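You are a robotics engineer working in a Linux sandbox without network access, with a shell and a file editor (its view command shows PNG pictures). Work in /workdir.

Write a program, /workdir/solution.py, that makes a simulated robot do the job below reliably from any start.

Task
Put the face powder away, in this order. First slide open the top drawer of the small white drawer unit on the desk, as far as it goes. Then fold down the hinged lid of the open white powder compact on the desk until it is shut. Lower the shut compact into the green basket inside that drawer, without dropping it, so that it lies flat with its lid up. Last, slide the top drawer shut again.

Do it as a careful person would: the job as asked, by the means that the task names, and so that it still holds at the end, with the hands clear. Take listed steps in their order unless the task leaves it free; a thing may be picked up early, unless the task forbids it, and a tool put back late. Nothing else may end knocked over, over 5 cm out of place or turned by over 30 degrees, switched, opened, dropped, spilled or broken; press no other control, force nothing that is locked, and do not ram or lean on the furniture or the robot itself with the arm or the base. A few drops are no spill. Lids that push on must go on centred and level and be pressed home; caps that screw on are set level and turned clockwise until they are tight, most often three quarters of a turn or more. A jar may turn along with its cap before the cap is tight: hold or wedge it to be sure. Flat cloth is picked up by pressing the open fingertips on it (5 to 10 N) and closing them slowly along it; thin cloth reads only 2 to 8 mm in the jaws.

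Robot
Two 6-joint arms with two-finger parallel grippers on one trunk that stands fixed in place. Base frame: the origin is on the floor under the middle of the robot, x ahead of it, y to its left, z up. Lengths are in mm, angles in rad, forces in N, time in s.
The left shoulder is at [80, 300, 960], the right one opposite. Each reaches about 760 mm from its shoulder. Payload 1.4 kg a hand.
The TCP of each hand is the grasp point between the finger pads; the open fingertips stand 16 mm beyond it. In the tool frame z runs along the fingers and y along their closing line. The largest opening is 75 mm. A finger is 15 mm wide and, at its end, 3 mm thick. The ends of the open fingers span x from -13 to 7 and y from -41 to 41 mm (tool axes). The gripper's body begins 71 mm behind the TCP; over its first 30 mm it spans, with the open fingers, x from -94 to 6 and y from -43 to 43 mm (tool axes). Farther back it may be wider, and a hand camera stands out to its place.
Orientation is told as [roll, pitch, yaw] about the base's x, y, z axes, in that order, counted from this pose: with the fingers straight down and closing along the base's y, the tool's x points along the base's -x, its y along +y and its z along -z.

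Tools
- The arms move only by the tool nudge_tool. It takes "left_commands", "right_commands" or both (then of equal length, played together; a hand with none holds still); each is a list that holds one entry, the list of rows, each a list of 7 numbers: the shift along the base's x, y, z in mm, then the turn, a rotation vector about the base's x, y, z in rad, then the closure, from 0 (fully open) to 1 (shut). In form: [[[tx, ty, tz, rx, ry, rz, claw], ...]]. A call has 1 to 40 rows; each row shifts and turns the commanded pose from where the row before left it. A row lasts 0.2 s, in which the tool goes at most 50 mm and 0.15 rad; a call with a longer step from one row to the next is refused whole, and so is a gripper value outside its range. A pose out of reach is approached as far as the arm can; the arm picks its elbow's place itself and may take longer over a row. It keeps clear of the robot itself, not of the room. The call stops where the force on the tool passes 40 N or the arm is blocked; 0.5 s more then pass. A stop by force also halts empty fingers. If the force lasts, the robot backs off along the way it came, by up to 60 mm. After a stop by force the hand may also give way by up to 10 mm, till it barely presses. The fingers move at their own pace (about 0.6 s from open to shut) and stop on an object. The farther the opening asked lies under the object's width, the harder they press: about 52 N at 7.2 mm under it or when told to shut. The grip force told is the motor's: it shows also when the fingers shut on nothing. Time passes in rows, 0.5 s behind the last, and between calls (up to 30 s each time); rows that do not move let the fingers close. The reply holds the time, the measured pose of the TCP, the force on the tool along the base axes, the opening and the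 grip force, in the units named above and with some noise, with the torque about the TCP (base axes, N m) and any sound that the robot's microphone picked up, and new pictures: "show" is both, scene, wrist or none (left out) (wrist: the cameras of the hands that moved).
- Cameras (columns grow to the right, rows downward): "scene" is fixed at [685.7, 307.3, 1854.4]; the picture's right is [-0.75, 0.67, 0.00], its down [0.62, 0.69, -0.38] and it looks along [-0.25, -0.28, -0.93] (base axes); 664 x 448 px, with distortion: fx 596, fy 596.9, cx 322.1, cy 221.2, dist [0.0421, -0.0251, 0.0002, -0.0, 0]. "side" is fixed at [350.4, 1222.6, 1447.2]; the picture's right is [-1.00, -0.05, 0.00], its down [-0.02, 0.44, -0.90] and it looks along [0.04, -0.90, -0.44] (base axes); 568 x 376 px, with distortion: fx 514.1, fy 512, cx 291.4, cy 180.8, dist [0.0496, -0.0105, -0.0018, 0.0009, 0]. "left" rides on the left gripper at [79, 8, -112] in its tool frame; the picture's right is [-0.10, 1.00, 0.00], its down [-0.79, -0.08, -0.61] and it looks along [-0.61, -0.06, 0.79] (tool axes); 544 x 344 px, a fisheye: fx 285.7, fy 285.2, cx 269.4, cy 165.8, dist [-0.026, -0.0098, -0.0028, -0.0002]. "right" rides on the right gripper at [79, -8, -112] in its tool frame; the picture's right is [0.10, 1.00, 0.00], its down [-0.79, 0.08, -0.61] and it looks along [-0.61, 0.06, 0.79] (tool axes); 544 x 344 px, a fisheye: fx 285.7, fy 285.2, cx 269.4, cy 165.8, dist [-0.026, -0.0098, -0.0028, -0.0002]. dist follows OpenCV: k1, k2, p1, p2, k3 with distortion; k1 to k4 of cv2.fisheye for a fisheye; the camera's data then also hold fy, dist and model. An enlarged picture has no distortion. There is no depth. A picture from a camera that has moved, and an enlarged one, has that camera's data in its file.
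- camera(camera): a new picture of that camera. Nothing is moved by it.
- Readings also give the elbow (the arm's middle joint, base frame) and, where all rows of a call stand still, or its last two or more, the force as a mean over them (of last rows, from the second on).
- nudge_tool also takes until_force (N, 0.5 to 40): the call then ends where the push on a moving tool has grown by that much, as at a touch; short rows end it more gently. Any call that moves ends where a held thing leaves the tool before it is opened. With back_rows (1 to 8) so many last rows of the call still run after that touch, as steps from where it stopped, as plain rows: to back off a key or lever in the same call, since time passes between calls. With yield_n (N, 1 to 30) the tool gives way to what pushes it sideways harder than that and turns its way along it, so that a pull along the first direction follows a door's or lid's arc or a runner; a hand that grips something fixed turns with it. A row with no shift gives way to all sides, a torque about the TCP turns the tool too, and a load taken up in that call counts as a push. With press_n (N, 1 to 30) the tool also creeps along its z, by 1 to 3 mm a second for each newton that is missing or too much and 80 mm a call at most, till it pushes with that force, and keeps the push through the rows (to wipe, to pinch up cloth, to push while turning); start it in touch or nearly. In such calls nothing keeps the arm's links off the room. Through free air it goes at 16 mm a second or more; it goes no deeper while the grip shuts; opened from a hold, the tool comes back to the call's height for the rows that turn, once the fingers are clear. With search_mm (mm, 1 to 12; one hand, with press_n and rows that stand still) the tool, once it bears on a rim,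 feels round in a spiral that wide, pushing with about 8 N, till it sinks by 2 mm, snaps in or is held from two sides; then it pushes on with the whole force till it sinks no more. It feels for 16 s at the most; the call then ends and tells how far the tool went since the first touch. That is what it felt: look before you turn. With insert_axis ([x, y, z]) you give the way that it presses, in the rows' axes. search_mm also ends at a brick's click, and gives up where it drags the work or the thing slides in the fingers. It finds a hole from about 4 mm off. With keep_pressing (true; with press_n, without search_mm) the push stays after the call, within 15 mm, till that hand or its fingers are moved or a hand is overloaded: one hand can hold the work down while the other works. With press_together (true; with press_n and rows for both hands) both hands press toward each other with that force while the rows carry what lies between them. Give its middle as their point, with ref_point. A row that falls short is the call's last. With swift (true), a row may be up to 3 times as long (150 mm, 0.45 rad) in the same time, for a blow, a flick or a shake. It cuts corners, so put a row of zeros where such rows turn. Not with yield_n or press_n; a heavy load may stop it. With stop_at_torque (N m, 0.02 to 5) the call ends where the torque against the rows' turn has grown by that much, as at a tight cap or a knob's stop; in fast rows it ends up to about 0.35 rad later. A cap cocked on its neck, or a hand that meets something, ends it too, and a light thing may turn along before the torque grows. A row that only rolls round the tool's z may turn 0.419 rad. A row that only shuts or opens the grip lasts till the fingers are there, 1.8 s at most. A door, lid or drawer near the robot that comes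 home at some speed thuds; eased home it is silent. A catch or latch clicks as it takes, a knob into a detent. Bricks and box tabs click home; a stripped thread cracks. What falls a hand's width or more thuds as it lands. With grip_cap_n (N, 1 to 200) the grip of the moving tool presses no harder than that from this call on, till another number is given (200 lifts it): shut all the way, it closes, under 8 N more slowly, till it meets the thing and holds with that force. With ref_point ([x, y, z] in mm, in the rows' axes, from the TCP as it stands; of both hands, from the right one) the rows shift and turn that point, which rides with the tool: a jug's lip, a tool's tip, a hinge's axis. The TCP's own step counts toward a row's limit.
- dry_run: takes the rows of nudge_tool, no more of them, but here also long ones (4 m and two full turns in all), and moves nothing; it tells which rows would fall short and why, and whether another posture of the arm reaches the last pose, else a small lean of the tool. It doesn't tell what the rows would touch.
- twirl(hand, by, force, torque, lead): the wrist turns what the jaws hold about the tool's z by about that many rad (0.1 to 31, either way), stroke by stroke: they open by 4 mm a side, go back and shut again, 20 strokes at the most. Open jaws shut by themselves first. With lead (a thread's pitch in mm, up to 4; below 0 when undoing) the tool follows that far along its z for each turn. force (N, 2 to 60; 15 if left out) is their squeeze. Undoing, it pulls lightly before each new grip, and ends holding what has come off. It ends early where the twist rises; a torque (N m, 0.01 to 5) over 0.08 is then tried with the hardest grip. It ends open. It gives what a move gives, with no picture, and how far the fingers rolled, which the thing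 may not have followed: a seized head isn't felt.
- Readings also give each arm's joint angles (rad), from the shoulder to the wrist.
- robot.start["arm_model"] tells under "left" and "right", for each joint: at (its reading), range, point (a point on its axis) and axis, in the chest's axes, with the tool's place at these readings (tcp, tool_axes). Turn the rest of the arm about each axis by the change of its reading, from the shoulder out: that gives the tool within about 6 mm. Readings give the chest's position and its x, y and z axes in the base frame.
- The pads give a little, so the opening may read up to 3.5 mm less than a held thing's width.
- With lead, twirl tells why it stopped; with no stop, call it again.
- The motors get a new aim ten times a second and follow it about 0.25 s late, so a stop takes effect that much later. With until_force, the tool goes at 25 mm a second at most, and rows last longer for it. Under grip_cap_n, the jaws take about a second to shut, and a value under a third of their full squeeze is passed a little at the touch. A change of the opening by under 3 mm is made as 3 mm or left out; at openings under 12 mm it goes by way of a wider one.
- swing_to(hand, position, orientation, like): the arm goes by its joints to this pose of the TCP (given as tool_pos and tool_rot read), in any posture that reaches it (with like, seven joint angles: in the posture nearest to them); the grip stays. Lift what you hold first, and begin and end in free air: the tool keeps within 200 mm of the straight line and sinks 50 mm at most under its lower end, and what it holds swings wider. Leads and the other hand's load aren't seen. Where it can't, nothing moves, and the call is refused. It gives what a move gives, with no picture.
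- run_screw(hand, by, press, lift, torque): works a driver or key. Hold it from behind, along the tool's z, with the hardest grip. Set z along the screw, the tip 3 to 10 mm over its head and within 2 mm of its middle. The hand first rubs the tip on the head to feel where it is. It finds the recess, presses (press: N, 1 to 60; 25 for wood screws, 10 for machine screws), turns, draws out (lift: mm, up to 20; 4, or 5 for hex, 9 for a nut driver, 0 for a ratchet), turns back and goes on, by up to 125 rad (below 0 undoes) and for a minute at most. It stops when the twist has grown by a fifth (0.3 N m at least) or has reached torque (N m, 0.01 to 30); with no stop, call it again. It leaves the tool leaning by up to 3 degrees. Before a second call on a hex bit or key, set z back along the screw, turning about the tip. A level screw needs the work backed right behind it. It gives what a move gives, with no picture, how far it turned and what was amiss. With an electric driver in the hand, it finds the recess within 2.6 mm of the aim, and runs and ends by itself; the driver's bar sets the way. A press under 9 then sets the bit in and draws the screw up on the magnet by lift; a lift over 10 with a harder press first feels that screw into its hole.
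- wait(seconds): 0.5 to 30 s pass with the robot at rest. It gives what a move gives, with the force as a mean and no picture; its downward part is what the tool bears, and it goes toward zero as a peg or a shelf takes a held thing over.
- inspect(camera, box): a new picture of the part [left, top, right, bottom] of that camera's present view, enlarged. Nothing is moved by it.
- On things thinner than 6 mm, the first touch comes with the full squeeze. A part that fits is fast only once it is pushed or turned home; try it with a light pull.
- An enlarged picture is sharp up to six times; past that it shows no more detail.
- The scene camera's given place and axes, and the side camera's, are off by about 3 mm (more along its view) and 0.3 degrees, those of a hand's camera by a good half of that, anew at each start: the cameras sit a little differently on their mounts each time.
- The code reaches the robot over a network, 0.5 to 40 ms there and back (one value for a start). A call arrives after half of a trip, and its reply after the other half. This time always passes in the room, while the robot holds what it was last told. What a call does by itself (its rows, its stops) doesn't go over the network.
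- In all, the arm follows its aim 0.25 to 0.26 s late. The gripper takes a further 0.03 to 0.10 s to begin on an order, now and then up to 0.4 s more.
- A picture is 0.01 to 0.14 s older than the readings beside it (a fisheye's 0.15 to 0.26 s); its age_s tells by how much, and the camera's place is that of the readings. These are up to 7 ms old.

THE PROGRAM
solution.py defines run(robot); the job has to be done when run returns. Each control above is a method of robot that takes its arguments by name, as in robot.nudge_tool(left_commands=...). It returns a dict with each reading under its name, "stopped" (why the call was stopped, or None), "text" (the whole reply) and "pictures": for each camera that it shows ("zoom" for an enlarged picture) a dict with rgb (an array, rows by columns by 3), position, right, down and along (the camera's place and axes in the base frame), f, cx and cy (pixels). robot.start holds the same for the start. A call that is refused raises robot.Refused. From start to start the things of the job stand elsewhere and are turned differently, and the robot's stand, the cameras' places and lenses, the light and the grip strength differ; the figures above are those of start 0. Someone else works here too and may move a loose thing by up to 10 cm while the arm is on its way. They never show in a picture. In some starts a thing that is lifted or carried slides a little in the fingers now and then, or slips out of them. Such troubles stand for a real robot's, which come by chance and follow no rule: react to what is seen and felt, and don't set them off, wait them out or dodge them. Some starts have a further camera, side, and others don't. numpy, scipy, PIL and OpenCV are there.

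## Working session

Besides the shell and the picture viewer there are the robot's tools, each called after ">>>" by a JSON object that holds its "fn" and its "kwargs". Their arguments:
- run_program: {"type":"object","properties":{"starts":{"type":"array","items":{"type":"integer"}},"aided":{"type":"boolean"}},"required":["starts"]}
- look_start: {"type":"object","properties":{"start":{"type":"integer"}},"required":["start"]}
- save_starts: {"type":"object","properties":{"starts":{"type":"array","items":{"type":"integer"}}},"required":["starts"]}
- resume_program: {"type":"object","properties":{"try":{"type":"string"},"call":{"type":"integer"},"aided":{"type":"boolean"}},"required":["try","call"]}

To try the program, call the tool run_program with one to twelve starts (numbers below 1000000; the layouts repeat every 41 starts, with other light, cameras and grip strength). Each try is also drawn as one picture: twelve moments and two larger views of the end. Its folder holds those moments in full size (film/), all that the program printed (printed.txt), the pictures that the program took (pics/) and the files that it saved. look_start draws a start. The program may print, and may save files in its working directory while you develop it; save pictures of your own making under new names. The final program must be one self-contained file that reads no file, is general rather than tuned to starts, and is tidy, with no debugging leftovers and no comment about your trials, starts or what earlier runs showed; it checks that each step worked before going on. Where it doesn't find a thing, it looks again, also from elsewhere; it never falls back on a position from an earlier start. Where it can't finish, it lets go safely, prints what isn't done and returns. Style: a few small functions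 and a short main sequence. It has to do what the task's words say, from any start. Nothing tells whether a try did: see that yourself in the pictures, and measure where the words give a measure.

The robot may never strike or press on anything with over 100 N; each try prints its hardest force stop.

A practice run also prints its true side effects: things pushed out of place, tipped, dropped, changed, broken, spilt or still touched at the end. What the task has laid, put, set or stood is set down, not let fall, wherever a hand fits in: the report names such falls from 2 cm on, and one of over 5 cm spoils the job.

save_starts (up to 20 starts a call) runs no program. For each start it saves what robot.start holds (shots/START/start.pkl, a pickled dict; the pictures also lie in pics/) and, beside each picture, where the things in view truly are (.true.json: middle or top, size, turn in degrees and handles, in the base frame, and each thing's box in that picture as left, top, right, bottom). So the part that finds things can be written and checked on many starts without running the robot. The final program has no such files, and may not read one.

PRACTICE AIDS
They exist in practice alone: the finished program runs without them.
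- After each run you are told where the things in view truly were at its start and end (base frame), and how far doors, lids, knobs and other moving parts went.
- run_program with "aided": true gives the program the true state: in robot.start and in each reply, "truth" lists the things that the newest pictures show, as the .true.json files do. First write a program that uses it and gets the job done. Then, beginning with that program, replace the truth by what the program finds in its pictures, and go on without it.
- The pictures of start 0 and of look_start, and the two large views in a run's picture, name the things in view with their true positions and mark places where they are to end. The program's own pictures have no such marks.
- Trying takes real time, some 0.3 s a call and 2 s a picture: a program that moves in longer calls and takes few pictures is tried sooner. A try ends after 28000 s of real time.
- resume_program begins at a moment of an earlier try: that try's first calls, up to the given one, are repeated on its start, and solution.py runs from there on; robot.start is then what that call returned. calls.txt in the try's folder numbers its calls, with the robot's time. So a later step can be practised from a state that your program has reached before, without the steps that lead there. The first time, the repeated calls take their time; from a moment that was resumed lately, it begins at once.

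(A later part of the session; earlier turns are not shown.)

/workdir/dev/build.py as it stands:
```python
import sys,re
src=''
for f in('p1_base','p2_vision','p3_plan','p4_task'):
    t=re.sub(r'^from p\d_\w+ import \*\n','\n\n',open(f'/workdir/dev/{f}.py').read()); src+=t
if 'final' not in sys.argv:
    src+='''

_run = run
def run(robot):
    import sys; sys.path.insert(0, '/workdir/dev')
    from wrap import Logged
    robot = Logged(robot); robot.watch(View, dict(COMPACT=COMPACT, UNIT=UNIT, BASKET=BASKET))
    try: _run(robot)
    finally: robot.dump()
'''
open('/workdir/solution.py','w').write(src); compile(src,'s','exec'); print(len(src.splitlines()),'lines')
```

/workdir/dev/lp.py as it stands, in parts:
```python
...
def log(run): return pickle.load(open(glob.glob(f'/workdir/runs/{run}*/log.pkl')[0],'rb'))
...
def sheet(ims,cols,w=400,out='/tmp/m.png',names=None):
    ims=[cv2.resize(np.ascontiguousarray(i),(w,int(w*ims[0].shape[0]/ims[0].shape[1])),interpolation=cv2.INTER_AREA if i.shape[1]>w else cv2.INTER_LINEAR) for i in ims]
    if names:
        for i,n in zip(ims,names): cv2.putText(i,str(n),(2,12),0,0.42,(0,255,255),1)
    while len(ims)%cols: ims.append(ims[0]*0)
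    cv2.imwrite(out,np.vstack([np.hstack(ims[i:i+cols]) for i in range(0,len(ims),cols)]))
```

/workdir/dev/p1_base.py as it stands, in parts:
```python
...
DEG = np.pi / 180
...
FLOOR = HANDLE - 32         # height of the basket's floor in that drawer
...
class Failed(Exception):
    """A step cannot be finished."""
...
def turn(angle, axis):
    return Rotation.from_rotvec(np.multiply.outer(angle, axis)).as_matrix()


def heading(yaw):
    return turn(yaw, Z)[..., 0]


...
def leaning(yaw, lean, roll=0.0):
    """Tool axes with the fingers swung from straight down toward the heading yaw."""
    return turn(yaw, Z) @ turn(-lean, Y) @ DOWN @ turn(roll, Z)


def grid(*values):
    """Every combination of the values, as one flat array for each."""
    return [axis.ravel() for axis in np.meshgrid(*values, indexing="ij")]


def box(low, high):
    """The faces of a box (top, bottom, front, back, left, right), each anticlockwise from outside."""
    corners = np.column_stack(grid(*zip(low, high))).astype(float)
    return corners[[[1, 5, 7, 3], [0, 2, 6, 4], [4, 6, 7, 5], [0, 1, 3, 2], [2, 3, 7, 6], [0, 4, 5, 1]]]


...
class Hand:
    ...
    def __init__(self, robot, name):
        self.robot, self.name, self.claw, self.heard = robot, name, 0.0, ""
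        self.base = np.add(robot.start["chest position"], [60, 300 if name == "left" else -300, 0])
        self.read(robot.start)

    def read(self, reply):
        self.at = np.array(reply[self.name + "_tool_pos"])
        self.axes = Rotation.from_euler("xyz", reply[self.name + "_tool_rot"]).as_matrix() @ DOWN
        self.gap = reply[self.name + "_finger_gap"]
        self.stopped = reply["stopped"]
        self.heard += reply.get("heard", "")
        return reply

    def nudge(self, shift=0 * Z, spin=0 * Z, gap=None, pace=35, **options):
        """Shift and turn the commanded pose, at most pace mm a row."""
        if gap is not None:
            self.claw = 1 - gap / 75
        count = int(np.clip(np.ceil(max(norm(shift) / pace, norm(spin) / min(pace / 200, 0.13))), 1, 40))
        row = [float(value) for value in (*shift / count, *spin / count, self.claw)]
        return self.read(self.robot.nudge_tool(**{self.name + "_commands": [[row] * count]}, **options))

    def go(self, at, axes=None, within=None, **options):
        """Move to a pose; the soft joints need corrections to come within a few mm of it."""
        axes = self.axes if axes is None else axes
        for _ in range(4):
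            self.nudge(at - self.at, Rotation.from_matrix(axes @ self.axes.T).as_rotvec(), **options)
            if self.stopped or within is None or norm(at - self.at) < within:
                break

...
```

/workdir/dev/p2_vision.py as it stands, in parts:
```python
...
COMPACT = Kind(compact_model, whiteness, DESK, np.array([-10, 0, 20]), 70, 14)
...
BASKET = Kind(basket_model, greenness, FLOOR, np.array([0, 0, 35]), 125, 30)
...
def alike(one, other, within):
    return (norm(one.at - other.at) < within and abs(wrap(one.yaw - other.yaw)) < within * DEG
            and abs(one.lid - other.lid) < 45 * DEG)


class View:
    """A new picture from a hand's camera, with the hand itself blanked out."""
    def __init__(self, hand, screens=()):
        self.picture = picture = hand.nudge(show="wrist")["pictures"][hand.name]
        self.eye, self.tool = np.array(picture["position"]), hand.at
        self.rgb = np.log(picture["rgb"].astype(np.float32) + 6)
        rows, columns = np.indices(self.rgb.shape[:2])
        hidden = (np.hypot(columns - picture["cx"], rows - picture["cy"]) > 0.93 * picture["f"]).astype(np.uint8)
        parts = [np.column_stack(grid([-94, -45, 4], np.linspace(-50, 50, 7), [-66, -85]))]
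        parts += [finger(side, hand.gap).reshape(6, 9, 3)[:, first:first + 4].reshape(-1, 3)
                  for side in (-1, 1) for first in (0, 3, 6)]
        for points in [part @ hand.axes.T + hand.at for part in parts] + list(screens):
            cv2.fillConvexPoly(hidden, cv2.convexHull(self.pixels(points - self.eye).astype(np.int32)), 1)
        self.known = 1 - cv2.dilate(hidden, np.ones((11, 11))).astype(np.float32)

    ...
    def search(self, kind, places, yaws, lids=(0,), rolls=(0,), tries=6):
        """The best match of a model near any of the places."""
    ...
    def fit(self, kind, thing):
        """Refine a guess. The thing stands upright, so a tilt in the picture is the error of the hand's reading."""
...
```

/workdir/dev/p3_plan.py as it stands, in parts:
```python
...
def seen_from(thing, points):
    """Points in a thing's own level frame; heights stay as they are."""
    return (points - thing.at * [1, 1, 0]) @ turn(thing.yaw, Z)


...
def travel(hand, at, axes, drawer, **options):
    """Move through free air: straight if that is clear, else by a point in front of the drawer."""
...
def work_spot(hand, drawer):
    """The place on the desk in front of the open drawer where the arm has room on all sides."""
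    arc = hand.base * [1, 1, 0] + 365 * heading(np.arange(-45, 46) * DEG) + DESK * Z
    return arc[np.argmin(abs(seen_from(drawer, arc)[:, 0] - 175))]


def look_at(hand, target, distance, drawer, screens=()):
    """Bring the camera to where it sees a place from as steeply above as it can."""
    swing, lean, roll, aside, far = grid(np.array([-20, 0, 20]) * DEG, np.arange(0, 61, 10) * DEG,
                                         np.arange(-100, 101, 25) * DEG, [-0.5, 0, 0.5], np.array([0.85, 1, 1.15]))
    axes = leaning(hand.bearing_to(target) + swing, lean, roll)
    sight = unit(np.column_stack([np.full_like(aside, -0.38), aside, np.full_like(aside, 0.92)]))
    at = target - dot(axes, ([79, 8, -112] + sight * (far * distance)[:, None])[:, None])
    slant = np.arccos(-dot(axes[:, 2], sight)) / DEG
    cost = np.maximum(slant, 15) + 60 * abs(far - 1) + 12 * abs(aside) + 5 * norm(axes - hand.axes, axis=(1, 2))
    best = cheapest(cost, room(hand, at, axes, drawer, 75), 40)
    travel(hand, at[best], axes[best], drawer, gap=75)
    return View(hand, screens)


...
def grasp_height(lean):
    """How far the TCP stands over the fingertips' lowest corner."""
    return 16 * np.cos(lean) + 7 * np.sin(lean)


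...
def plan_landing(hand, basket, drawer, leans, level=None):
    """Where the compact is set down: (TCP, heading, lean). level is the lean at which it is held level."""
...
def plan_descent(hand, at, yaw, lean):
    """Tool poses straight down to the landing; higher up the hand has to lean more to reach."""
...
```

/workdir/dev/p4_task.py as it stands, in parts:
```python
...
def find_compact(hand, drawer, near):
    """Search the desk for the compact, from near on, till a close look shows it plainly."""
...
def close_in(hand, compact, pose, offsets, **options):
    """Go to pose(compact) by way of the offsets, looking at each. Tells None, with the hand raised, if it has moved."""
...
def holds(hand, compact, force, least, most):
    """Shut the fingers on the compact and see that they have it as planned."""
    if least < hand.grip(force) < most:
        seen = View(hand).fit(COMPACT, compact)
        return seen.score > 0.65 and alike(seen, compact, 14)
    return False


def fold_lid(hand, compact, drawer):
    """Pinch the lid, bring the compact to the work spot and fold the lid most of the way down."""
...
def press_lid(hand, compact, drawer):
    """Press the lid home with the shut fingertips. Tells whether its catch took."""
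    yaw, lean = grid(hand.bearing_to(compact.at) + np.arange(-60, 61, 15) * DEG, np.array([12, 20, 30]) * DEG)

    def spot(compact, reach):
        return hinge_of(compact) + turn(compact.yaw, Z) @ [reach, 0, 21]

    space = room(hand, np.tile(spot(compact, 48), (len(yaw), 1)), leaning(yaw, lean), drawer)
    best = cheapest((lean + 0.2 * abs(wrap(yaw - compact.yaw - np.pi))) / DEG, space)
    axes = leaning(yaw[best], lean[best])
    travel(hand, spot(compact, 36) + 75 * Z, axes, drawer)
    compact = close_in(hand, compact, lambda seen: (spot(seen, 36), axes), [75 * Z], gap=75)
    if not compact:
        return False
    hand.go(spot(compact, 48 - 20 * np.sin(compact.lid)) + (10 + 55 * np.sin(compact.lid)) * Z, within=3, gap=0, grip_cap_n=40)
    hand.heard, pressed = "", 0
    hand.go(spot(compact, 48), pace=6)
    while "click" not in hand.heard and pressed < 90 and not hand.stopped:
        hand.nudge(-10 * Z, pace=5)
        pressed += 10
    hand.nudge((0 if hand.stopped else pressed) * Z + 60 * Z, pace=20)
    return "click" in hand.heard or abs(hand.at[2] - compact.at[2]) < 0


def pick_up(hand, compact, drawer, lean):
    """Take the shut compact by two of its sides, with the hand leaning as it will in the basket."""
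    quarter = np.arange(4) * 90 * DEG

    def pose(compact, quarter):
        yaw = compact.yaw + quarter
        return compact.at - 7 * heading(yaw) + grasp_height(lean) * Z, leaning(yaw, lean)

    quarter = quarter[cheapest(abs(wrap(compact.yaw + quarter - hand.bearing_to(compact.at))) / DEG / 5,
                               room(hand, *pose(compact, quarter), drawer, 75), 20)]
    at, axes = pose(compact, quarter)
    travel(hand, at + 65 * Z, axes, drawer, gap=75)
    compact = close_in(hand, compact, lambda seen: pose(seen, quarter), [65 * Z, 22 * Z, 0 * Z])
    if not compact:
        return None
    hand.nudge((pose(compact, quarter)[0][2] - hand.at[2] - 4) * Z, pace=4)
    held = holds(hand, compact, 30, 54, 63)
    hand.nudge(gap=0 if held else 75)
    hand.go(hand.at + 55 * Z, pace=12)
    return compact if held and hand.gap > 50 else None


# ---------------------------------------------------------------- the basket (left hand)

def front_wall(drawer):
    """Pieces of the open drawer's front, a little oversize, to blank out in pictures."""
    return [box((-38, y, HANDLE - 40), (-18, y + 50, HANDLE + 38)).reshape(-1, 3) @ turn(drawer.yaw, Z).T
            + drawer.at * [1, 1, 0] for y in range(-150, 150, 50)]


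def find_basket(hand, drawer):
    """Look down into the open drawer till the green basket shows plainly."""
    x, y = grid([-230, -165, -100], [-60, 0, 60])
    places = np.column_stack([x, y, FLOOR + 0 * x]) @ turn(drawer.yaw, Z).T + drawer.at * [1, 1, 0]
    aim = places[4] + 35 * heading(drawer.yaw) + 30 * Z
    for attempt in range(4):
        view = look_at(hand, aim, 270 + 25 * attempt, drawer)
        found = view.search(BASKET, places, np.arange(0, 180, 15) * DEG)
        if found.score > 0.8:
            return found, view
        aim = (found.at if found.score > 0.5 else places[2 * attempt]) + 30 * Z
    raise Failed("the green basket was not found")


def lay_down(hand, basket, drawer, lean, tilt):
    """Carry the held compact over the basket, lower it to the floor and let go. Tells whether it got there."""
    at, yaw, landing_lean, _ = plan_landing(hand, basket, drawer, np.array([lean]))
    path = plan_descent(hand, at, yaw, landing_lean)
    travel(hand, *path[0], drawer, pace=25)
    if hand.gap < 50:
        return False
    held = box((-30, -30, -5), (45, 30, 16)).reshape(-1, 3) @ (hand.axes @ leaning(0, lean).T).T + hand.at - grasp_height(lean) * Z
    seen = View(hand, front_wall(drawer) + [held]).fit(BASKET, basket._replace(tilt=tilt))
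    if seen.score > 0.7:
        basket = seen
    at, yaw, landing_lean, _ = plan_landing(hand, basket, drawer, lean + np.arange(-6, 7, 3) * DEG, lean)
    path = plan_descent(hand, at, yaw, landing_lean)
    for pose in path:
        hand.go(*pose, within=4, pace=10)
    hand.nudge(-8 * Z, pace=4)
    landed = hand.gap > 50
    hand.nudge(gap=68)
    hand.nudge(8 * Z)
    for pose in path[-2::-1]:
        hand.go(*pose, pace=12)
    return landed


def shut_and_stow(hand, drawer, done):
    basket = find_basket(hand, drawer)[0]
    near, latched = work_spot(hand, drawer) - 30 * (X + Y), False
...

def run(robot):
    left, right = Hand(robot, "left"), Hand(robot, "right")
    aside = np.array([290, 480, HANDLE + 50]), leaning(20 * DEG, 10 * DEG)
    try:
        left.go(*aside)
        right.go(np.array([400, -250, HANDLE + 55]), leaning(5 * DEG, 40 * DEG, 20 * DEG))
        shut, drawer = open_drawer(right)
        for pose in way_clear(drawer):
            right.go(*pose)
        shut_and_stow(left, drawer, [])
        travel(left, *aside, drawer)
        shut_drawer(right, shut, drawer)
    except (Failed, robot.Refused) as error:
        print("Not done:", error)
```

```bash
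cd /workdir; cat dev/lp.py dev/fits.py; ls runs/011_start3 runs/011_start3/film; head -45 runs/011_start3/trace.txt | cut -c1-170; python3 - <<'E'
import sys; sys.path.insert(0,'dev')
import lp
L=lp.log('011_start3')
last=None
for i,(t,k,r) in enumerate(L[:32]):
    T={t['name']:t for t in r.get('truth',[])}
    if r.get('pictures'):
        print(i,t,r['clock'],[(n,[round(v) for v in x['centre']]) for n,x in T.items() if 'basket' in n and 'centre' in x])
E
```

```text
import pickle,glob,numpy as np,cv2,sys
sys.path.insert(0,'/workdir')
def log(run): return pickle.load(open(glob.glob(f'/workdir/runs/{run}*/log.pkl')[0],'rb'))
def shots(run,hand=None):
    out=[]
    for i,(t,k,r) in enumerate(log(run)):
        if i==0: continue
        for c,p in (r.get('pictures') or {}).items():
            if hand in(None,c): out.append((i,t,c,p,r))
    return out
def sheet(ims,cols,w=400,out='/tmp/m.png',names=None):
    ims=[cv2.resize(np.ascontiguousarray(i),(w,int(w*ims[0].shape[0]/ims[0].shape[1])),interpolation=cv2.INTER_AREA if i.shape[1]>w else cv2.INTER_LINEAR) for i in ims]
    if names:
        for i,n in zip(ims,names): cv2.putText(i,str(n),(2,12),0,0.42,(0,255,255),1)
    while len(ims)%cols: ims.append(ims[0]*0)
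    cv2.imwrite(out,np.vstack([np.hstack(ims[i:i+cols]) for i in range(0,len(ims),cols)]))
import sys; sys.path.insert(0,'/workdir/dev')
from vt import *
import p2_vision
def fitsheet(runs,names=None,calls=None,cols=5,w=360,cropk=None):
    ims=[];nm=[]
    for run in runs:
        L=log(run); F=pickle.load(open(glob.glob(f'/workdir/runs/{run}*/fits.pkl')[0],'rb'))
        for n,name,t,kn in F:
            if (names and name not in names) or (calls and n not in calls): continue
            r=L[n][2]; v=view(r,list(r['pictures'])[0]); v.known=np.unpackbits(kn)[:v.known.size].reshape(v.known.shape).astype(np.float32)
            t=Thing(*t); K=getattr(p2_vision,name); im=overlay(v,K,t if t.score>0 else None)
            ims.append(crop(v,im,t,K,cropk) if cropk and t.score>0 else im); nm.append(f'{run[-2:]} {n} {t.score:.2f}')
    sheet(ims,cols,w,names=nm)
if __name__=='__main__':
    a=sys.argv
    fitsheet(a[1].split(','),a[2].split(',') if len(a)>2 and a[2]!='-' else None,[int(x) for x in a[3].split(',')] if len(a)>3 and a[3]!='-' else None,int(a[4]) if len(a)>4 else 5,int(a[5]) if len(a)>5 else 360)
runs/011_start3:
calls.txt
film
film.png
fits.pkl
log.pkl
pics
printed.txt
solution.py
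trace.txt

runs/011_start3/film:
00_0s.png
01_12s.png
02_24s.png
03_43s.png
04_57s.png
05_68s.png
06_79s.png
07_90s.png
08_107s.png
09_128s.png
10_145s.png
11_162s.png
  1  t2 d[-108,183,117] p[289,482,1000] F[-2,-2,-4] g75  
  2  t4 d[1,50,123] p[401,-250,1008] F[1,-1,-1] g75  
  3 open_drawer/find_handle t7 d[69,230,-30] p[468,-22,980] F[-3,-4,3] g75  
  4 open_drawer/find_handle t8 d[0,0,0] p[468,-21,980] F[-2,-3,2] g75   D0 C[428,332,724] y30 t0 L100 B[713,-268] y-45
      = search UNIT [646,-157,960] y130 L-0 tilt[ 5.9 -3.8] s0.80 e1043
  5 open_drawer/find_handle t10 d[108,-52,-20] p[574,-73,966] F[-4,-2,1] g75  
  6 open_drawer/find_handle t11 d[0,0,0] p[574,-73,966] F[-4,-1,2] g75   D0 C[428,332,724] y30 t0 L100 B[713,-268] y-45
      = fit UNIT [647,-164,971] y134 L-0 tilt[ 7.1 -3. ] s0.78 e828
  7 open_drawer/take_handle t12 d[46,-62,5] p[619,-134,971] F[-2,0,0] g50  
  8 open_drawer/take_handle t14 d[32,-34,0] p[652,-168,971] F[-6,-1,2] g50  
  9 take_handle/grip t15 d[0,0,0] p[652,-167,972] F[-4,-1,3] g9  
 10 take_handle/grip t16 d[0,0,0] p[652,-167,972] F[-5,-1,3] g9  
 11 open_drawer/slide t17 d[-41,44,0] p[619,-133,972] F[7,-1,0] g9  
 12 open_drawer/slide t19 d[-41,44,0] p[580,-93,971] F[6,-2,0] g9  
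 13 open_drawer/slide t21 d[-43,42,-1] p[537,-51,970] F[5,-2,1] g9  
 14 open_drawer/slide t22 d[-43,42,-1] p[495,-10,969] F[4,-2,3] g9  
 15 open_drawer/slide t24 d[-40,38,-1] p[454,30,968] F[3,-4,4] g9  
 16 open_drawer/slide t26 d[-9,8,-1] p[446,38,968] F[4,-4,4] g9  
 17 open_drawer/slide t27 d[-9,8,0] p[437,47,968] F[3,-3,3] g9  
 18 open_drawer/slide t28 d[-9,8,0] p[429,55,968] F[2,-5,4] g9  
 19 open_drawer/slide t30 d[-9,8,0] p[422,62,968] F[2,-6,4] g9  
 20 open_drawer/slide t31 d[-9,8,0] p[421,63,968] F[6,-7,4] g9  
 21 open_drawer/slide t32 d[-8,9,0] p[420,64,968] F[9,-8,2] g9  
 22 open_drawer/slide t34 d[-8,9,0] p[419,65,968] F[12,-10,3] g9  
 23 open_drawer/slide t35 d[30,-29,0] p[422,62,968] F[4,5,-1] g9  
 24 open_drawer/slide t36 d[0,0,0] p[418,68,961] F[0,2,-1] g50  
 25 open_drawer t38 d[-34,33,8] p[382,103,972] F[-1,-4,2] g50  
 26  t40 d[1,-2,107] p[382,101,1078] F[-2,-3,-3] g50  
 27  t43 d[-62,-461,-44] p[321,-359,1030] F[1,1,0] g50  
 28 look_at/travel t47 d[229,-504,123] p[519,-21,1129] F[-8,6,-6] g75  
 29 find_basket/look_at t48 d[0,0,0] p[519,-22,1130] F[1,0,2] g75   D320 C[428,332,724] y30 t0 L100 B[556,6] y-45
      = search BASKET [546,-2,936] y135 L0 tilt[ 1.4 -1.6] s0.94 e1627
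 30 look_at/travel t52 d[-73,279,-201] p[448,256,929] F[1,-1,2] g75  
 31 find_compact/look_at t52 d[0,0,0] p[448,256,929] F[0,-1,3] g75   D320 C[428,332,724] y30 t0 L100 B[556,6] y-45
      = search COMPACT [433,332,721] y28 L102 tilt[ 0.9 -0. ] s0.96 e435
 32 look_at/travel t56 d[41,66,-27] p[486,322,898] F[1,-1,1] g75  
 33 find_compact/look_at t57 d[0,0,0] p[486,322,898] F[-3,-2,1] g75   D320 C[428,332,724] y30 t0 L100 B[556,6] y-45
      = search COMPACT [437,344,722] y29 L106 tilt[-2.6  2.5] s0.94 e625
 34 fold_lid/travel t62 d[-97,-4,-68] p[390,318,827] F[5,-1,-1] g75  
 35 fold_lid/close_in t63 d[-1,0,3] p[385,318,828] F[0,-1,-4] g45  
 36 fold_lid/close_in t64 d[4,0,2] p[392,318,832] F[-2,-2,-1] g45  
 37 fold_lid/close_in t65 d[-3,0,-2] p[390,318,832] F[-1,0,0] g45  
 38 fold_lid/close_in t65 d[0,0,0] p[390,318,833] F[-2,0,-1] g45   D320 C[428,332,724] y30 t0 L100 B[556,6] y-45
      = fit COMPACT [431,333,726] y26 L101 tilt[-1.2  0.8] s0.96 e693
 39 fold_lid/close_in t67 d[4,-3,-52] p[397,314,784] F[0,0,2] g45  
0 start 0.0 [('green basket', [713, -268, 948])]
4 open_drawer/find_handle 7.7 [('green basket', [713, -268, 948])]
6 open_drawer/find_handle 11.1 [('green basket', [713, -268, 948])]
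29 find_basket/look_at 48.0 [('green basket', [556, 6, 948])]
31 find_compact/look_at 52.5 [('green basket', [556, 6, 948]), ('white basket', [629, 290, 748])]
```

```bash
cd /workdir; python3 - <<'E'
import sys; sys.path.insert(0,'dev')
import lp,cv2,glob
fs=sorted(glob.glob('runs/011_start3/film/*.png'))[:6]
ims=[cv2.imread(f) for f in fs]; print(ims[0].shape)
lp.sheet(ims,3,520,names=[f.split('/')[-1] for f in fs])
L=lp.log('011_start3')
for t in L[29][2]['truth']: print({k:v for k,v in t.items() if k not in('boxes','box')})
for t in L[0][2]['truth']: 
    if 'basket' in t['name']: print(t)
E
```

```text
(400, 640, 3)
{'name': 'face drawer', 'centre': [589.0, -94.0, 939.0], 'handles': [[436.0, 59.0, 954.0]], 'moves': 'slides', 'axis': [-0.71, 0.71, 0.0], 'now': 320.0, 'shut_open': [0.0, 320.0]}
{'name': 'setting powder compact lid', 'centre': [395.0, 313.0, 758.0], 'moves': 'turns', 'axis': [0.49, -0.87, 0.0], 'pivot': [402.0, 317.0, 728.0], 'now': 100.0, 'shut_open': [0.0, 125.0]}
{'name': 'setting powder compact', 'centre': [428.0, 332.0, 724.0], 'size': [60.0, 60.0, 8.0], 'yaw': 120.0, 'tilt': 0, 'foot_top_z': [720.0, 728.0]}
{'name': 'green basket', 'centre': [556.0, 6.0, 948.0], 'size': [125.0, 159.0, 56.0], 'yaw': -45.0, 'tilt': 0, 'foot_top_z': [920.0, 976.0]}
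{'name': 'blush compact lid', 'centre': [667.0, -88.0, 930.0], 'moves': 'turns', 'axis': [0.71, 0.71, 0.0], 'pivot': [692.0, -112.0, 928.0], 'now': -0.0, 'shut_open': [0.0, 125.0]}
{'name': 'blush compact', 'centre': [667.0, -88.0, 924.0], 'size': [68.0, 68.0, 8.0], 'yaw': -135.0, 'tilt': 0, 'foot_top_z': [920.0, 928.0]}
{'name': 'contour palette lid', 'centre': [598.0, -199.0, 930.0], 'moves': 'turns', 'axis': [0.71, 0.71, 0.0], 'pivot': [637.0, -238.0, 928.0], 'now': -0.0, 'shut_open': [0.0, 125.0]}
{'name': 'contour palette', 'centre': [598.0, -199.0, 924.0], 'size': [80.0, 110.0, 8.0], 'yaw': -135.0, 'tilt': 0, 'foot_top_z': [920.0, 928.0]}
{'name': 'lip balm tube', 'centre': [527.0, -3.0, 762.0], 'size': [27.0, 16.0, 76.0], 'yaw': -142.0, 'tilt': 89, 'foot_top_z': [752.0, 773.0]}
{'name': 'lip balm tube cap', 'centre': [550.0, -32.0, 763.0], 'size': [16.0, 16.0, 18.0], 'yaw': -142.0, 'tilt': 89, 'foot_top_z': [754.0, 772.0]}
{'name': 'mulberry lip cream', 'centre': [651.0, -60.0, 783.0], 'size': [13.0, 13.0, 93.0], 'yaw': -138.0, 'tilt': 103, 'foot_top_z': [766.0, 799.0]}
{'name': 'pale pink lip gloss', 'centre': [546.0, 23.0, 759.0], 'size': [18.0, 18.0, 90.0], 'yaw': -141.0, 'tilt': 91, 'foot_top_z': [749.0, 769.0]}
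{'name': 'clear-capped dusky pink lipstick bullet', 'centre': [519.0, -63.0, 758.0], 'moves': 'slides', 'axis': [0.9, -0.44, 0.07], 'now': 11.0, 'shut_open': [-1.0, 23.0]}
{'name': 'clear-capped dusky pink lipstick cap', 'centre': [523.0, -65.0, 758.0], 'size': [18.0, 18.0, 42.0], 'yaw': -117.0, 'tilt': 86, 'foot_top_z': [746.0, 770.0]}
{'name': 'clear-capped dusky pink lipstick sleeve', 'centre': [516.0, -62.0, 757.0], 'moves': 'turns', 'axis': [0.9, -0.44, 0.07], 'pivot': [504.0, -56.0, 756.0], 'now': 270.0, 'shut_open': [0.0, 540.0]}
{'name': 'orange liquid lipstick cap', 'centre': [586.0, 22.0, 762.0], 'size': [18.0, 18.0, 80.0], 'yaw': 28.0, 'tilt': 88, 'foot_top_z': [747.0, 776.0]}
{'name': 'green basket', 'centre': [713.0, -268.0, 948.0], 'size': [125.0, 159.0, 56.0], 'yaw': -45.0, 'tilt': 0, 'foot_top_z': [920.0, 976.0]}
```

View /tmp/m.png

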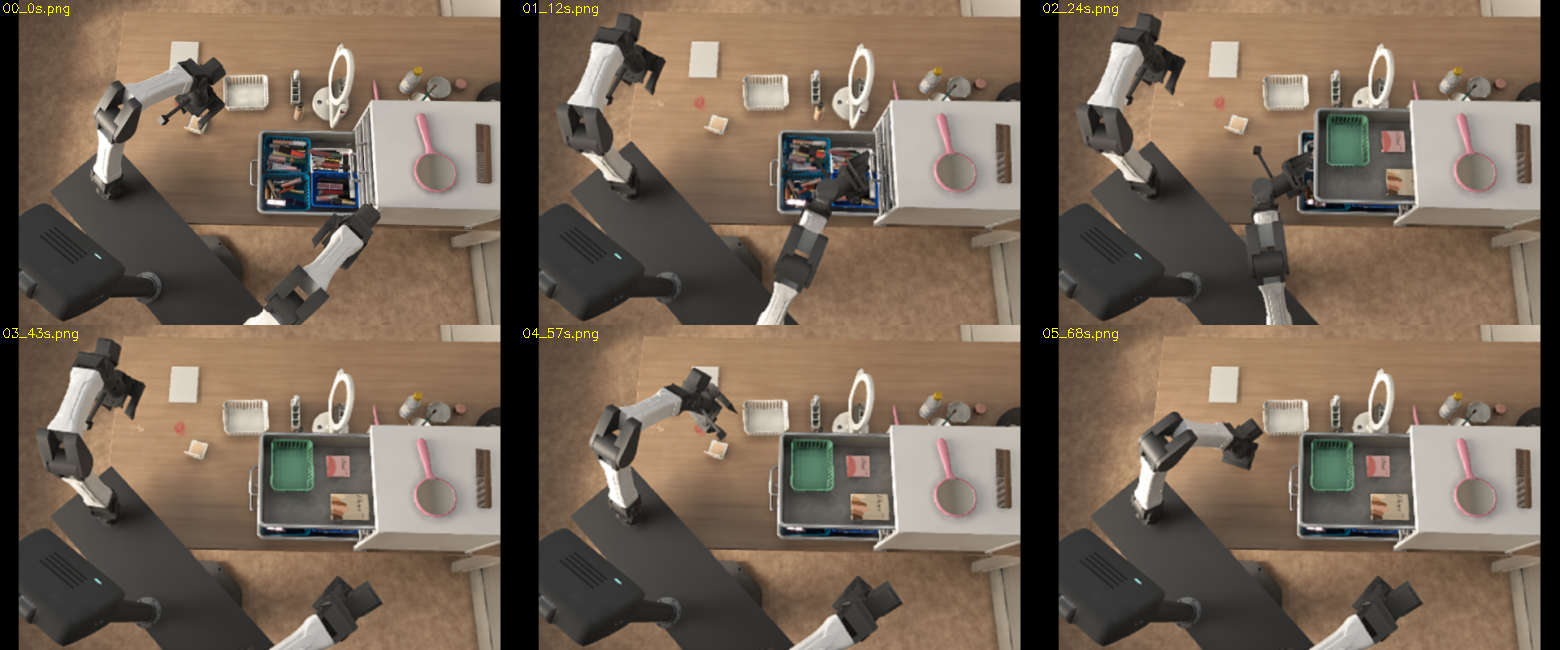

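```bash
cd /workdir; python3 - <<'E'
import sys; sys.path.insert(0,'dev')
import lp,cv2,glob,numpy as np
for run in ('010_start3','010_start2','010_start4','010_start6'):
    L=lp.log(run); last=None; print(run)
    for i,(t,k,r) in enumerate(L):
        T={t['name']:t for t in r.get('truth',[])}
        if 'green basket' in T and 'face drawer' in T:
            b=np.array(T['green basket']['centre']); h=np.array(T['face drawer']['handles'][0]); a=np.array(T['face drawer']['axis']); a/=np.linalg.norm(a)
            s=(round((b-h)@a/3)*3,round(np.cross(a,b-h)[2]/3)*3)
            if s!=last: print('  ',i,t,r['clock'],T['face drawer']['now'],s); last=s
E
ls runs/010_start3 runs/010_start3/film; cat runs/010_start3/printed.txt | head -20; head -30 runs/011_start3/calls.txt | cut -c1-150
```

```text
010_start3
   0 start 0.0 0.0 (-108, 36)
010_start2
   21 <lambda> 33.5 312.4 (-129, -36)
010_start4
   0 start 0.0 0.0 (-147, -39)
010_start6
   0 start 0.0 0.0 (-120, -63)
runs/010_start3:
calls.txt
film
film.png
log.pkl
pics
printed.txt
solution.py

runs/010_start3/film:
00_0s.png
01_7s.png
02_7s.png
03_13s.png
04_20s.png
05_20s.png
06_25s.png
07_25s.png
08_31s.png
09_37s.png
10_37s.png
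11_40s.png
  1 go                                 t2 l d=[-98, 152, 114] p=[299, 452, 995] F=[3, 1, -1] gap=75.0  
  2 go                                 t4 r d=[1, 50, 124] p=[401, -250, 1010] F=[-1, -1, 0] gap=75.0  
  3 go                                 t7 r d=[79, 240, -36] p=[478, -12, 976] F=[-3, -5, 4] gap=75.0  
  4 <lambda>                           t8 r d=[0, 0, 0] p=[478, -11, 977] F=[-3, -3, 3] gap=75.0   D0 C[428, 332, 724] y30 t0 L100 B[713, -268] y-45
  5 go                                 t9 r d=[106, -78, -23] p=[583, -89, 958] F=[-6, -2, 4] gap=75.0  
  6 <lambda>                           t10 r d=[0, 0, 0] p=[583, -89, 958] F=[-3, -1, 2] gap=75.0   D0 C[428, 332, 724] y30 t0 L100 B[713, -268] y-45
  7 go                                 t11 r d=[47, -46, -4] p=[629, -134, 956] F=[-7, -1, 3] gap=75.0  
  8 <lambda>                           t11 r d=[0, 0, 0] p=[629, -135, 955] F=[-4, -1, 2] gap=75.0   D0 C[428, 332, 724] y30 t0 L100 B[713, -268] y-45
  9 go                                 t13 r d=[37, -37, 4] p=[666, -168, 956] F=[-6, 0, 1] gap=75.0  
 10 grip                               t14 r d=[0, 0, 0] p=[668, -169, 972] F=[-4, -1, 0] gap=7.2  
 11 grip                               t15 r d=[0, 0, 0] p=[668, -169, 972] F=[-4, 0, 1] gap=7.0  
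 12                                    t20 r d=[-212, 212, 0] p=[466, 32, 969] F=[4, -4, 1] gap=7.0  
 13                                    t22 r d=[-32, 32, 0] p=[437, 61, 968] F=[3, -4, 2] gap=7.0  
 14                                    t22 r d=[11, -11, 0] p=[439, 59, 968] F=[0, 3, 0] gap=7.0  
 15                                    t23 r d=[0, 0, 0] p=[437, 60, 958] F=[-1, -1, 2] gap=50.0  
 16                                    t24 r d=[-32, 32, 0] p=[406, 93, 955] F=[-1, -4, 2] gap=50.0  
 17 <lambda>                           t25 r d=[0, 0, 0] p=[406, 93, 955] F=[-1, -3, 2] gap=50.0   D320 C[428, 332, 724] y30 t0 L100 B[487, -42] y-45
 18 go                                 t27 r d=[0, -60, 110] p=[406, 34, 1055] F=[-2, -3, -3] gap=50.0  
 19 go                                 t30 r d=[-55, -334, -35] p=[349, -298, 1026] F=[-7, 0, -4] gap=74.9  
 20 go                                 t31 l d=[-9, -182, 25] p=[291, 269, 1022] F=[-1, 0, -2] gap=75.0  
1 2.1 s nudge_tool
2 3.9 s nudge_tool
3 7.0 s nudge_tool
4 7.7 s nudge_tool
5 10.4 s nudge_tool
6 11.1 s nudge_tool
7 12.4 s nudge_tool
8 14.0 s nudge_tool
9 15.1 s nudge_tool
10 15.8 s nudge_tool
11 17.4 s nudge_tool
12 19.1 s nudge_tool
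13 20.8 s nudge_tool
14 22.5 s nudge_tool
15 24.3 s nudge_tool
16 25.6 s nudge_tool
17 26.9 s nudge_tool
18 28.2 s nudge_tool
19 29.6 s nudge_tool
20 30.9 s nudge_tool
21 32.2 s nudge_tool
22 33.6 s nudge_tool
23 35.1 s nudge_tool
24 36.5 s nudge_tool
25 37.9 s nudge_tool
26 40.0 s nudge_tool
27 43.3 s nudge_tool
28 47.3 s nudge_tool
29 48.0 s nudge_tool
30 51.7 s nudge_tool
```

```bash
cd /workdir; sed -n 45,200p runs/011_start3/trace.txt | cut -c1-150
```

```text
 39 fold_lid/close_in t67 d[4,-3,-52] p[397,314,784] F[0,0,2] g45  
 40 fold_lid/close_in t68 d[-3,1,-4] p[394,315,779] F[1,1,3] g45  
 41 fold_lid/close_in t68 d[0,0,0] p[394,315,779] F[1,0,1] g45   D320 C[428,332,724] y30 t0 L100 B[556,6] y-45
      = fit COMPACT [432,331,725] y26 L104 tilt[-2.1  2.4] s0.96 e684
 42 holds/grip t72 d[0,0,0] p[392,316,778] F[-1,0,1] g3  
 43 holds/grip t72 d[0,0,0] p[392,316,778] F[0,2,1] g3  
 44 fold_lid/holds t73 d[0,0,0] p[392,316,778] F[0,1,2] g3   D320 C[428,331,724] y28 t0 L99 B[556,6] y-45
      = fit COMPACT [430,329,724] y26 L101 tilt[-0.9  1. ] s0.98 e525
 45 fold_lid t74 d[1,-4,16] p[388,312,788] F[2,0,-5] g3  
 46 fold_lid t76 d[20,-5,6] p[412,307,799] F[-4,1,1] g3  
 47 fold_lid t78 d[14,-2,-6] p[426,304,794] F[-6,1,0] g3  
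 48 fold_lid t79 d[18,0,0] p[445,306,794] F[-6,0,1] g3  
 49 fold_lid t81 d[17,0,0] p[462,307,794] F[-8,-2,1] g3  
 50 fold_lid t82 d[2,3,0] p[463,309,790] F[-6,-1,0] g3  
 51 fold_lid t84 d[2,5,3] p[464,314,790] F[6,1,-2] g3  
 52 fold_lid t85 d[1,0,-10] p[464,315,782] F[-1,0,0] g3  
 53 fold_lid t86 d[-16,-2,-2] p[449,313,780] F[5,0,-1] g3  
 54 fold_lid t87 d[-17,0,-4] p[434,314,776] F[2,0,-2] g3  
 55 fold_lid t89 d[-15,-1,-11] p[421,313,771] F[0,-1,5] g3  
 56 fold_lid t90 d[0,0,0] p[421,312,770] F[0,0,0] g16  
 57 fold_lid t91 d[-39,-2,31] p[382,311,798] F[2,0,-6] g16  
 58 fold_lid t92 d[0,0,30] p[381,311,829] F[3,0,-4] g16  
 59 look_at/travel t94 d[97,0,100] p[474,313,929] F[-6,-1,-2] g75  
 60 find_compact/look_at t94 d[0,0,0] p[474,313,929] F[-3,0,0] g75   D320 C[429,316,724] y-176 t0 L45 B[556,6] y-45
      = search COMPACT [434,318,724] y-177 L43 tilt[0.2 0.8] s0.97 e647
 61 press_lid/travel t101 d[-46,5,-101] p[431,315,832] F[-6,0,1] g75  
 62 press_lid/close_in t101 d[-3,2,-4] p[430,317,829] F[-1,0,2] g75  
 63 press_lid/close_in t102 d[0,0,0] p[430,317,829] F[-2,0,1] g75   D320 C[429,316,724] y-176 t0 L45 B[556,6] y-45
      = fit COMPACT [431,319,723] y-177 L43 tilt[-0.3  0.3] s0.95 e642
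 64 press_lid t104 d[-4,1,-29] p[424,318,797] F[-4,0,1] g33  
 65 press_lid t104 d[2,1,3] p[424,319,797] F[-4,-2,1] g6  
 66 press_lid t105 d[2,-1,3] p[426,319,798] F[1,0,-1] g0  
 67 press_lid t107 d[-13,-1,-45] p[417,318,761] F[0,0,3] g0  
 68 press_lid t108 d[0,0,-10] p[416,318,752] F[0,0,4] g0  
 69 press_lid t109 d[0,0,-10] p[416,318,751] F[-4,-1,10] g0  
 70 press_lid t110 d[0,0,-10] p[415,318,747] F[-6,-1,16] g0  !heard: click 
 71 press_lid t112 d[0,0,90] p[412,318,810] F[1,0,-3] g0  
 72 look_at/travel t113 d[-20,-10,98] p[393,311,908] F[-5,-1,-2] g74  
 73 find_compact/look_at t114 d[0,0,0] p[394,310,909] F[-2,0,-1] g74   D320 C[429,316,724] y-176 t0 L-0 B[556,6] y-45
      = search COMPACT [421,307,717] y-177 L2 tilt[ 2.5 -3.4] s0.97 e509
 74 pick_up/travel t119 d[20,-3,-110] p[419,305,808] F[2,0,3] g74  
 75 pick_up/close_in t119 d[-5,2,-9] p[412,306,797] F[1,1,3] g74  
 76 pick_up/close_in t120 d[0,0,0] p[412,306,797] F[1,0,2] g74   D320 C[429,316,724] y-176 t0 L-0 B[556,6] y-45
      = fit COMPACT [428,316,722] y-177 L0 tilt[ 1.4 -1.4] s0.98 e556
 77 pick_up/close_in t121 d[9,9,-36] p[416,316,761] F[-3,-1,2] g74  
 78 pick_up/close_in t122 d[5,-1,0] p[422,316,761] F[-4,0,2] g74  
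 79 pick_up/close_in t123 d[0,0,0] p[422,316,761] F[-2,-1,2] g74   D320 C[429,316,724] y-176 t0 L-0 B[556,6] y-45
      = fit COMPACT [427,318,722] y-177 L0 tilt[ 1.  -1.4] s0.98 e568
 80 pick_up/close_in t124 d[-2,1,-21] p[424,317,742] F[-1,0,3] g74  
 81 pick_up/close_in t125 d[-4,1,-2] p[420,318,740] F[-3,-1,2] g74  
 82 pick_up/close_in t125 d[0,0,0] p[420,318,740] F[0,0,2] g74   D320 C[429,316,724] y-176 t0 L-0 B[556,6] y-45
      = fit COMPACT [426,318,723] y-177 L-0 tilt[ 0.8 -1.3] s0.98 e499
 83 pick_up t126 d[0,0,-4] p[420,318,738] F[-5,0,7] g74  
 84 holds/grip t128 d[0,0,0] p[422,318,738] F[-4,0,4] g60  
 85 holds/grip t128 d[0,0,0] p[422,318,738] F[-3,0,5] g60  
 86 pick_up/holds t129 d[0,0,0] p[422,318,738] F[-4,-1,5] g60   D320 C[429,317,724] y-176 t0 L-0 B[556,6] y-45
      = fit COMPACT [426,319,723] y-176 L-0 tilt[ 1.4 -1.3] s0.98 e455
 87 pick_up t130 d[0,0,0] p[422,318,738] F[-3,0,6] g60  
 88 pick_up t132 d[0,0,55] p[413,318,780] F[-1,-1,-4] g60  
 89 lay_down/travel t134 d[0,0,253] p[416,316,1039] F[-5,-2,-5] g60  
 90 lay_down/travel t138 d[119,-315,-6] p[536,3,1036] F[-11,8,-6] g60  
 91 lay_down t138 d[0,0,0] p[536,3,1036] F[-6,5,-4] g60   D320 C[543,0,1020] y139 t9 L0 B[556,6] y-45
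      = fit BASKET [553,7,929] y134 L0 tilt[-1.3 -1.7] s0.92 e633
 92 lay_down t139 d[6,9,-10] p[542,11,1026] F[-6,3,-2] g60  
 93 lay_down t141 d[0,0,-35] p[541,12,992] F[4,-2,1] g60  
 94 lay_down t142 d[1,-1,-25] p[543,11,967] F[-2,1,-1] g60  
 95 lay_down t143 d[-1,0,-21] p[544,11,944] F[11,-4,4] g59  
 96 lay_down t144 d[0,0,-8] p[545,10,943] F[7,-3,5] g59  
 97 lay_down t145 d[0,0,0] p[545,11,944] F[0,0,0] g68  
 98 lay_down t146 d[0,0,8] p[545,10,944] F[7,-4,3] g68  
 99 lay_down t147 d[-3,1,22] p[540,12,970] F[-10,6,-3] g68  
100 lay_down t148 d[1,0,22] p[540,11,977] F[10,-5,3] g68  
101 lay_down t150 d[2,1,49] p[542,11,1028] F[7,-4,4] g68  
102 look_at/travel t152 d[-90,5,82] p[453,16,1113] F[5,-6,4] g75  
103 look_at/travel t153 d[48,-49,-2] p[500,-30,1117] F[-7,9,-6] g75  
104 find_basket/look_at t154 d[0,0,0] p[500,-31,1117] F[-4,5,-5] g75   D320 C[552,11,926] y136 t0 L-0 B[558,8] y-45
      = search BASKET [546,17,934] y134 L0 tilt[-3.9 -3.2] s0.70 e449
105 look_at/travel t156 d[29,58,28] p[529,26,1138] F[1,-1,0] g75  
106 find_basket/look_at t157 d[0,0,0] p[529,27,1138] F[3,-2,1] g75   D320 C[552,11,926] y136 t0 L-0 B[558,8] y-45
      = search BASKET [550,18,935] y134 L0 tilt[-2.5 -2.9] s0.74 e710
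107 look_at/travel t158 d[0,10,31] p[526,38,1179] F[-9,5,-8] g75  
108 find_basket/look_at t159 d[0,0,0] p[526,38,1179] F[-5,2,-4] g75   D320 C[552,11,926] y136 t0 L-0 B[558,8] y-45
      = search BASKET [549,24,936] y134 L0 tilt[-3.2 -2.9] s0.72 e616
109 look_at/travel t161 d[6,-5,-33] p[532,32,1145] F[-5,4,-5] g75  
110 find_basket/look_at t162 d[0,0,0] p[532,33,1145] F[-3,2,-2] g75   D320 C[552,11,926] y136 t0 L-0 B[558,8] y-45
      = search BASKET [548,18,934] y134 L0 tilt[-2.6 -3.1] s0.75 e718
```

```bash
cd /workdir/dev; python3 - <<'E'
import re
def sub(f,a,b):
    s=open(f).read(); assert s.count(a)==1,(f,a,s.count(a)); open(f,'w').write(s.replace(a,b))
# hand.load
sub('p1_base.py','self.robot, self.name, self.claw, self.heard = robot, name, 0.0, ""\n','self.robot, self.name, self.claw, self.heard = robot, name, 0.0, ""\n        self.load = []          # corners, in tool axes, of a box round what the fingers carry\n')
sub('p1_base.py','''            self.claw = 1 - gap / 75
''','''            self.claw, self.load = 1 - gap / 75, []
''')
sub('p2_vision.py','for part in parts] + list(screens)','for part in parts + hand.load] + list(screens)')
sub('p3_plan.py','travel(hand, at[best], axes[best], drawer, gap=75)','travel(hand, at[best], axes[best], drawer, gap=None if hand.load else 75)')
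s=open('p4_task.py').read()
a=s.index('    hand.nudge((0 if hand.stopped else pressed) * Z'); b=s.index('def pick_up')
s=s[:a]+'''    hand.nudge((0 if hand.stopped else pressed) * Z + 60 * Z, pace=20)
    hand.nudge(gap=75)
    seen = View(hand).fit(COMPACT, compact._replace(lid=0.0))
    return "click" in hand.heard or seen.score > 0.8 and alike(seen, compact._replace(lid=0.0), 12)


'''+s[b:]
a=s.index('    held = holds(hand, compact, 30, 54, 63)'); b=s.index('# ---------------------------------------------------------------- the basket')
s=s[:a]+'''    if holds(hand, compact, 30, 54, 63):
        hand.load = [(box((-30, -30, -5), (45, 30, 16)).reshape(-1, 3) - grasp_height(lean) * Z) @ leaning(0, lean)]
    else:
        hand.nudge(gap=75)
    hand.go(hand.at + 55 * Z, pace=12)


def carries(hand):
    return bool(hand.load) and hand.gap > 50


'''+s[b:]
s=s.replace('''    compact = close_in(hand, compact, lambda seen: pose(seen, quarter), [65 * Z, 22 * Z, 0 * Z])
    if not compact:
        return None
''','''    compact = close_in(hand, compact, lambda seen: pose(seen, quarter), [65 * Z, 22 * Z, 0 * Z])
    if not compact:
        return
''')
a=s.index('def find_basket')
s=s[:a]+'''def find_basket(hand, drawer):
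    """Look down into the open drawer till the green basket shows plainly."""
    x, y = grid([-230, -165, -100], [-60, 0, 60])
    places = np.column_stack([x, y, FLOOR + 0 * x]) @ turn(drawer.yaw, Z).T + drawer.at * [1, 1, 0]
    aim = places[4] + 35 * heading(drawer.yaw) + 30 * Z
    for attempt in range(4):
        found = look_at(hand, aim, 270 + 25 * attempt, drawer).search(BASKET, places, np.arange(0, 180, 15) * DEG)
        if found.score > 0.8:
            return found
        aim = (found.at if found.score > 0.5 else places[2 * attempt]) + 30 * Z
    raise Failed("the green basket was not found")


def lay_down(hand, basket, drawer, lean):
    """Lower the held compact to the basket's floor, looking on the way, and let go. Tells whether it did."""
    path = plan_descent(hand, *plan_landing(hand, basket, drawer, lean + np.arange(-6, 7, 3) * DEG, lean)[:3])
    travel(hand, *path[0], drawer, pace=25)
    for stage in range(1, len(path) + 1):
        seen = View(hand, front_wall(drawer)).fit(BASKET, basket)
        if stage == 1:
            if seen.score < 0.7 or not alike(seen, basket, 35):
                return False
            basket = seen
            path = plan_descent(hand, *plan_landing(hand, basket, drawer, lean + np.arange(-6, 7, 3) * DEG, lean)[:3])
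            hand.go(*path[0], within=4, pace=10)
        if not carries(hand):
            break
        if stage < len(path):
            hand.go(*path[stage], within=4, pace=10)
    hand.nudge(-8 * Z, pace=4)
    hand.nudge(gap=68)
    hand.nudge(8 * Z)
    for pose in path[-2::-1]:
        hand.go(*pose, pace=12)
    return True


def lies_in_basket(hand, basket, drawer):
    """Look whether the compact lies shut and flat, lid up, inside the basket."""
    x, y = grid([-35, 35], [-35, 35])
    for distance in (240, 280):
        view = look_at(hand, basket.at + 30 * Z, distance, drawer)
        compact = view.search(COMPACT._replace(level=FLOOR), basket.at + np.column_stack([x, y, 0 * x]), np.arange(0, 360, 20) * DEG)
        around = view.fit(BASKET, basket)
        if compact.score > 0.75 and compact.lid < 10 * DEG and all(abs(seen_from(around, compact.at)[:2]) < [30, 45]):
            return True
    return False


def shut_and_stow(hand, drawer):
    basket = find_basket(hand, drawer)
    near, latched = work_spot(hand, drawer) - 30 * (X + Y), False
    for _ in range(12):
        compact = find_compact(hand, drawer, near)
        near = compact.at
        if compact.lid > 55 * DEG:
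            near, latched = fold_lid(hand, compact, drawer), False
        elif compact.lid > 12 * DEG or not latched:
            latched = press_lid(hand, compact, drawer)
        else:
            lean = plan_landing(hand, basket, drawer, np.arange(21, 43, 3) * DEG)[2]
            pick_up(hand, compact, drawer, lean)
            if not carries(hand):
                continue
            for _ in range(4):
                if lay_down(hand, basket, drawer, lean) or not carries(hand):
                    break
                basket = find_basket(hand, drawer)
            if lies_in_basket(hand, basket, drawer):
                return
    raise Failed("the compact could not be put away")


'''+s[s.index('def run(robot)'):].replace('shut_and_stow(left, drawer, [])','shut_and_stow(left, drawer)')
open('p4_task.py','w').write(s)
E
cd ..; python3 dev/build.py
```

```text
826 lines
```

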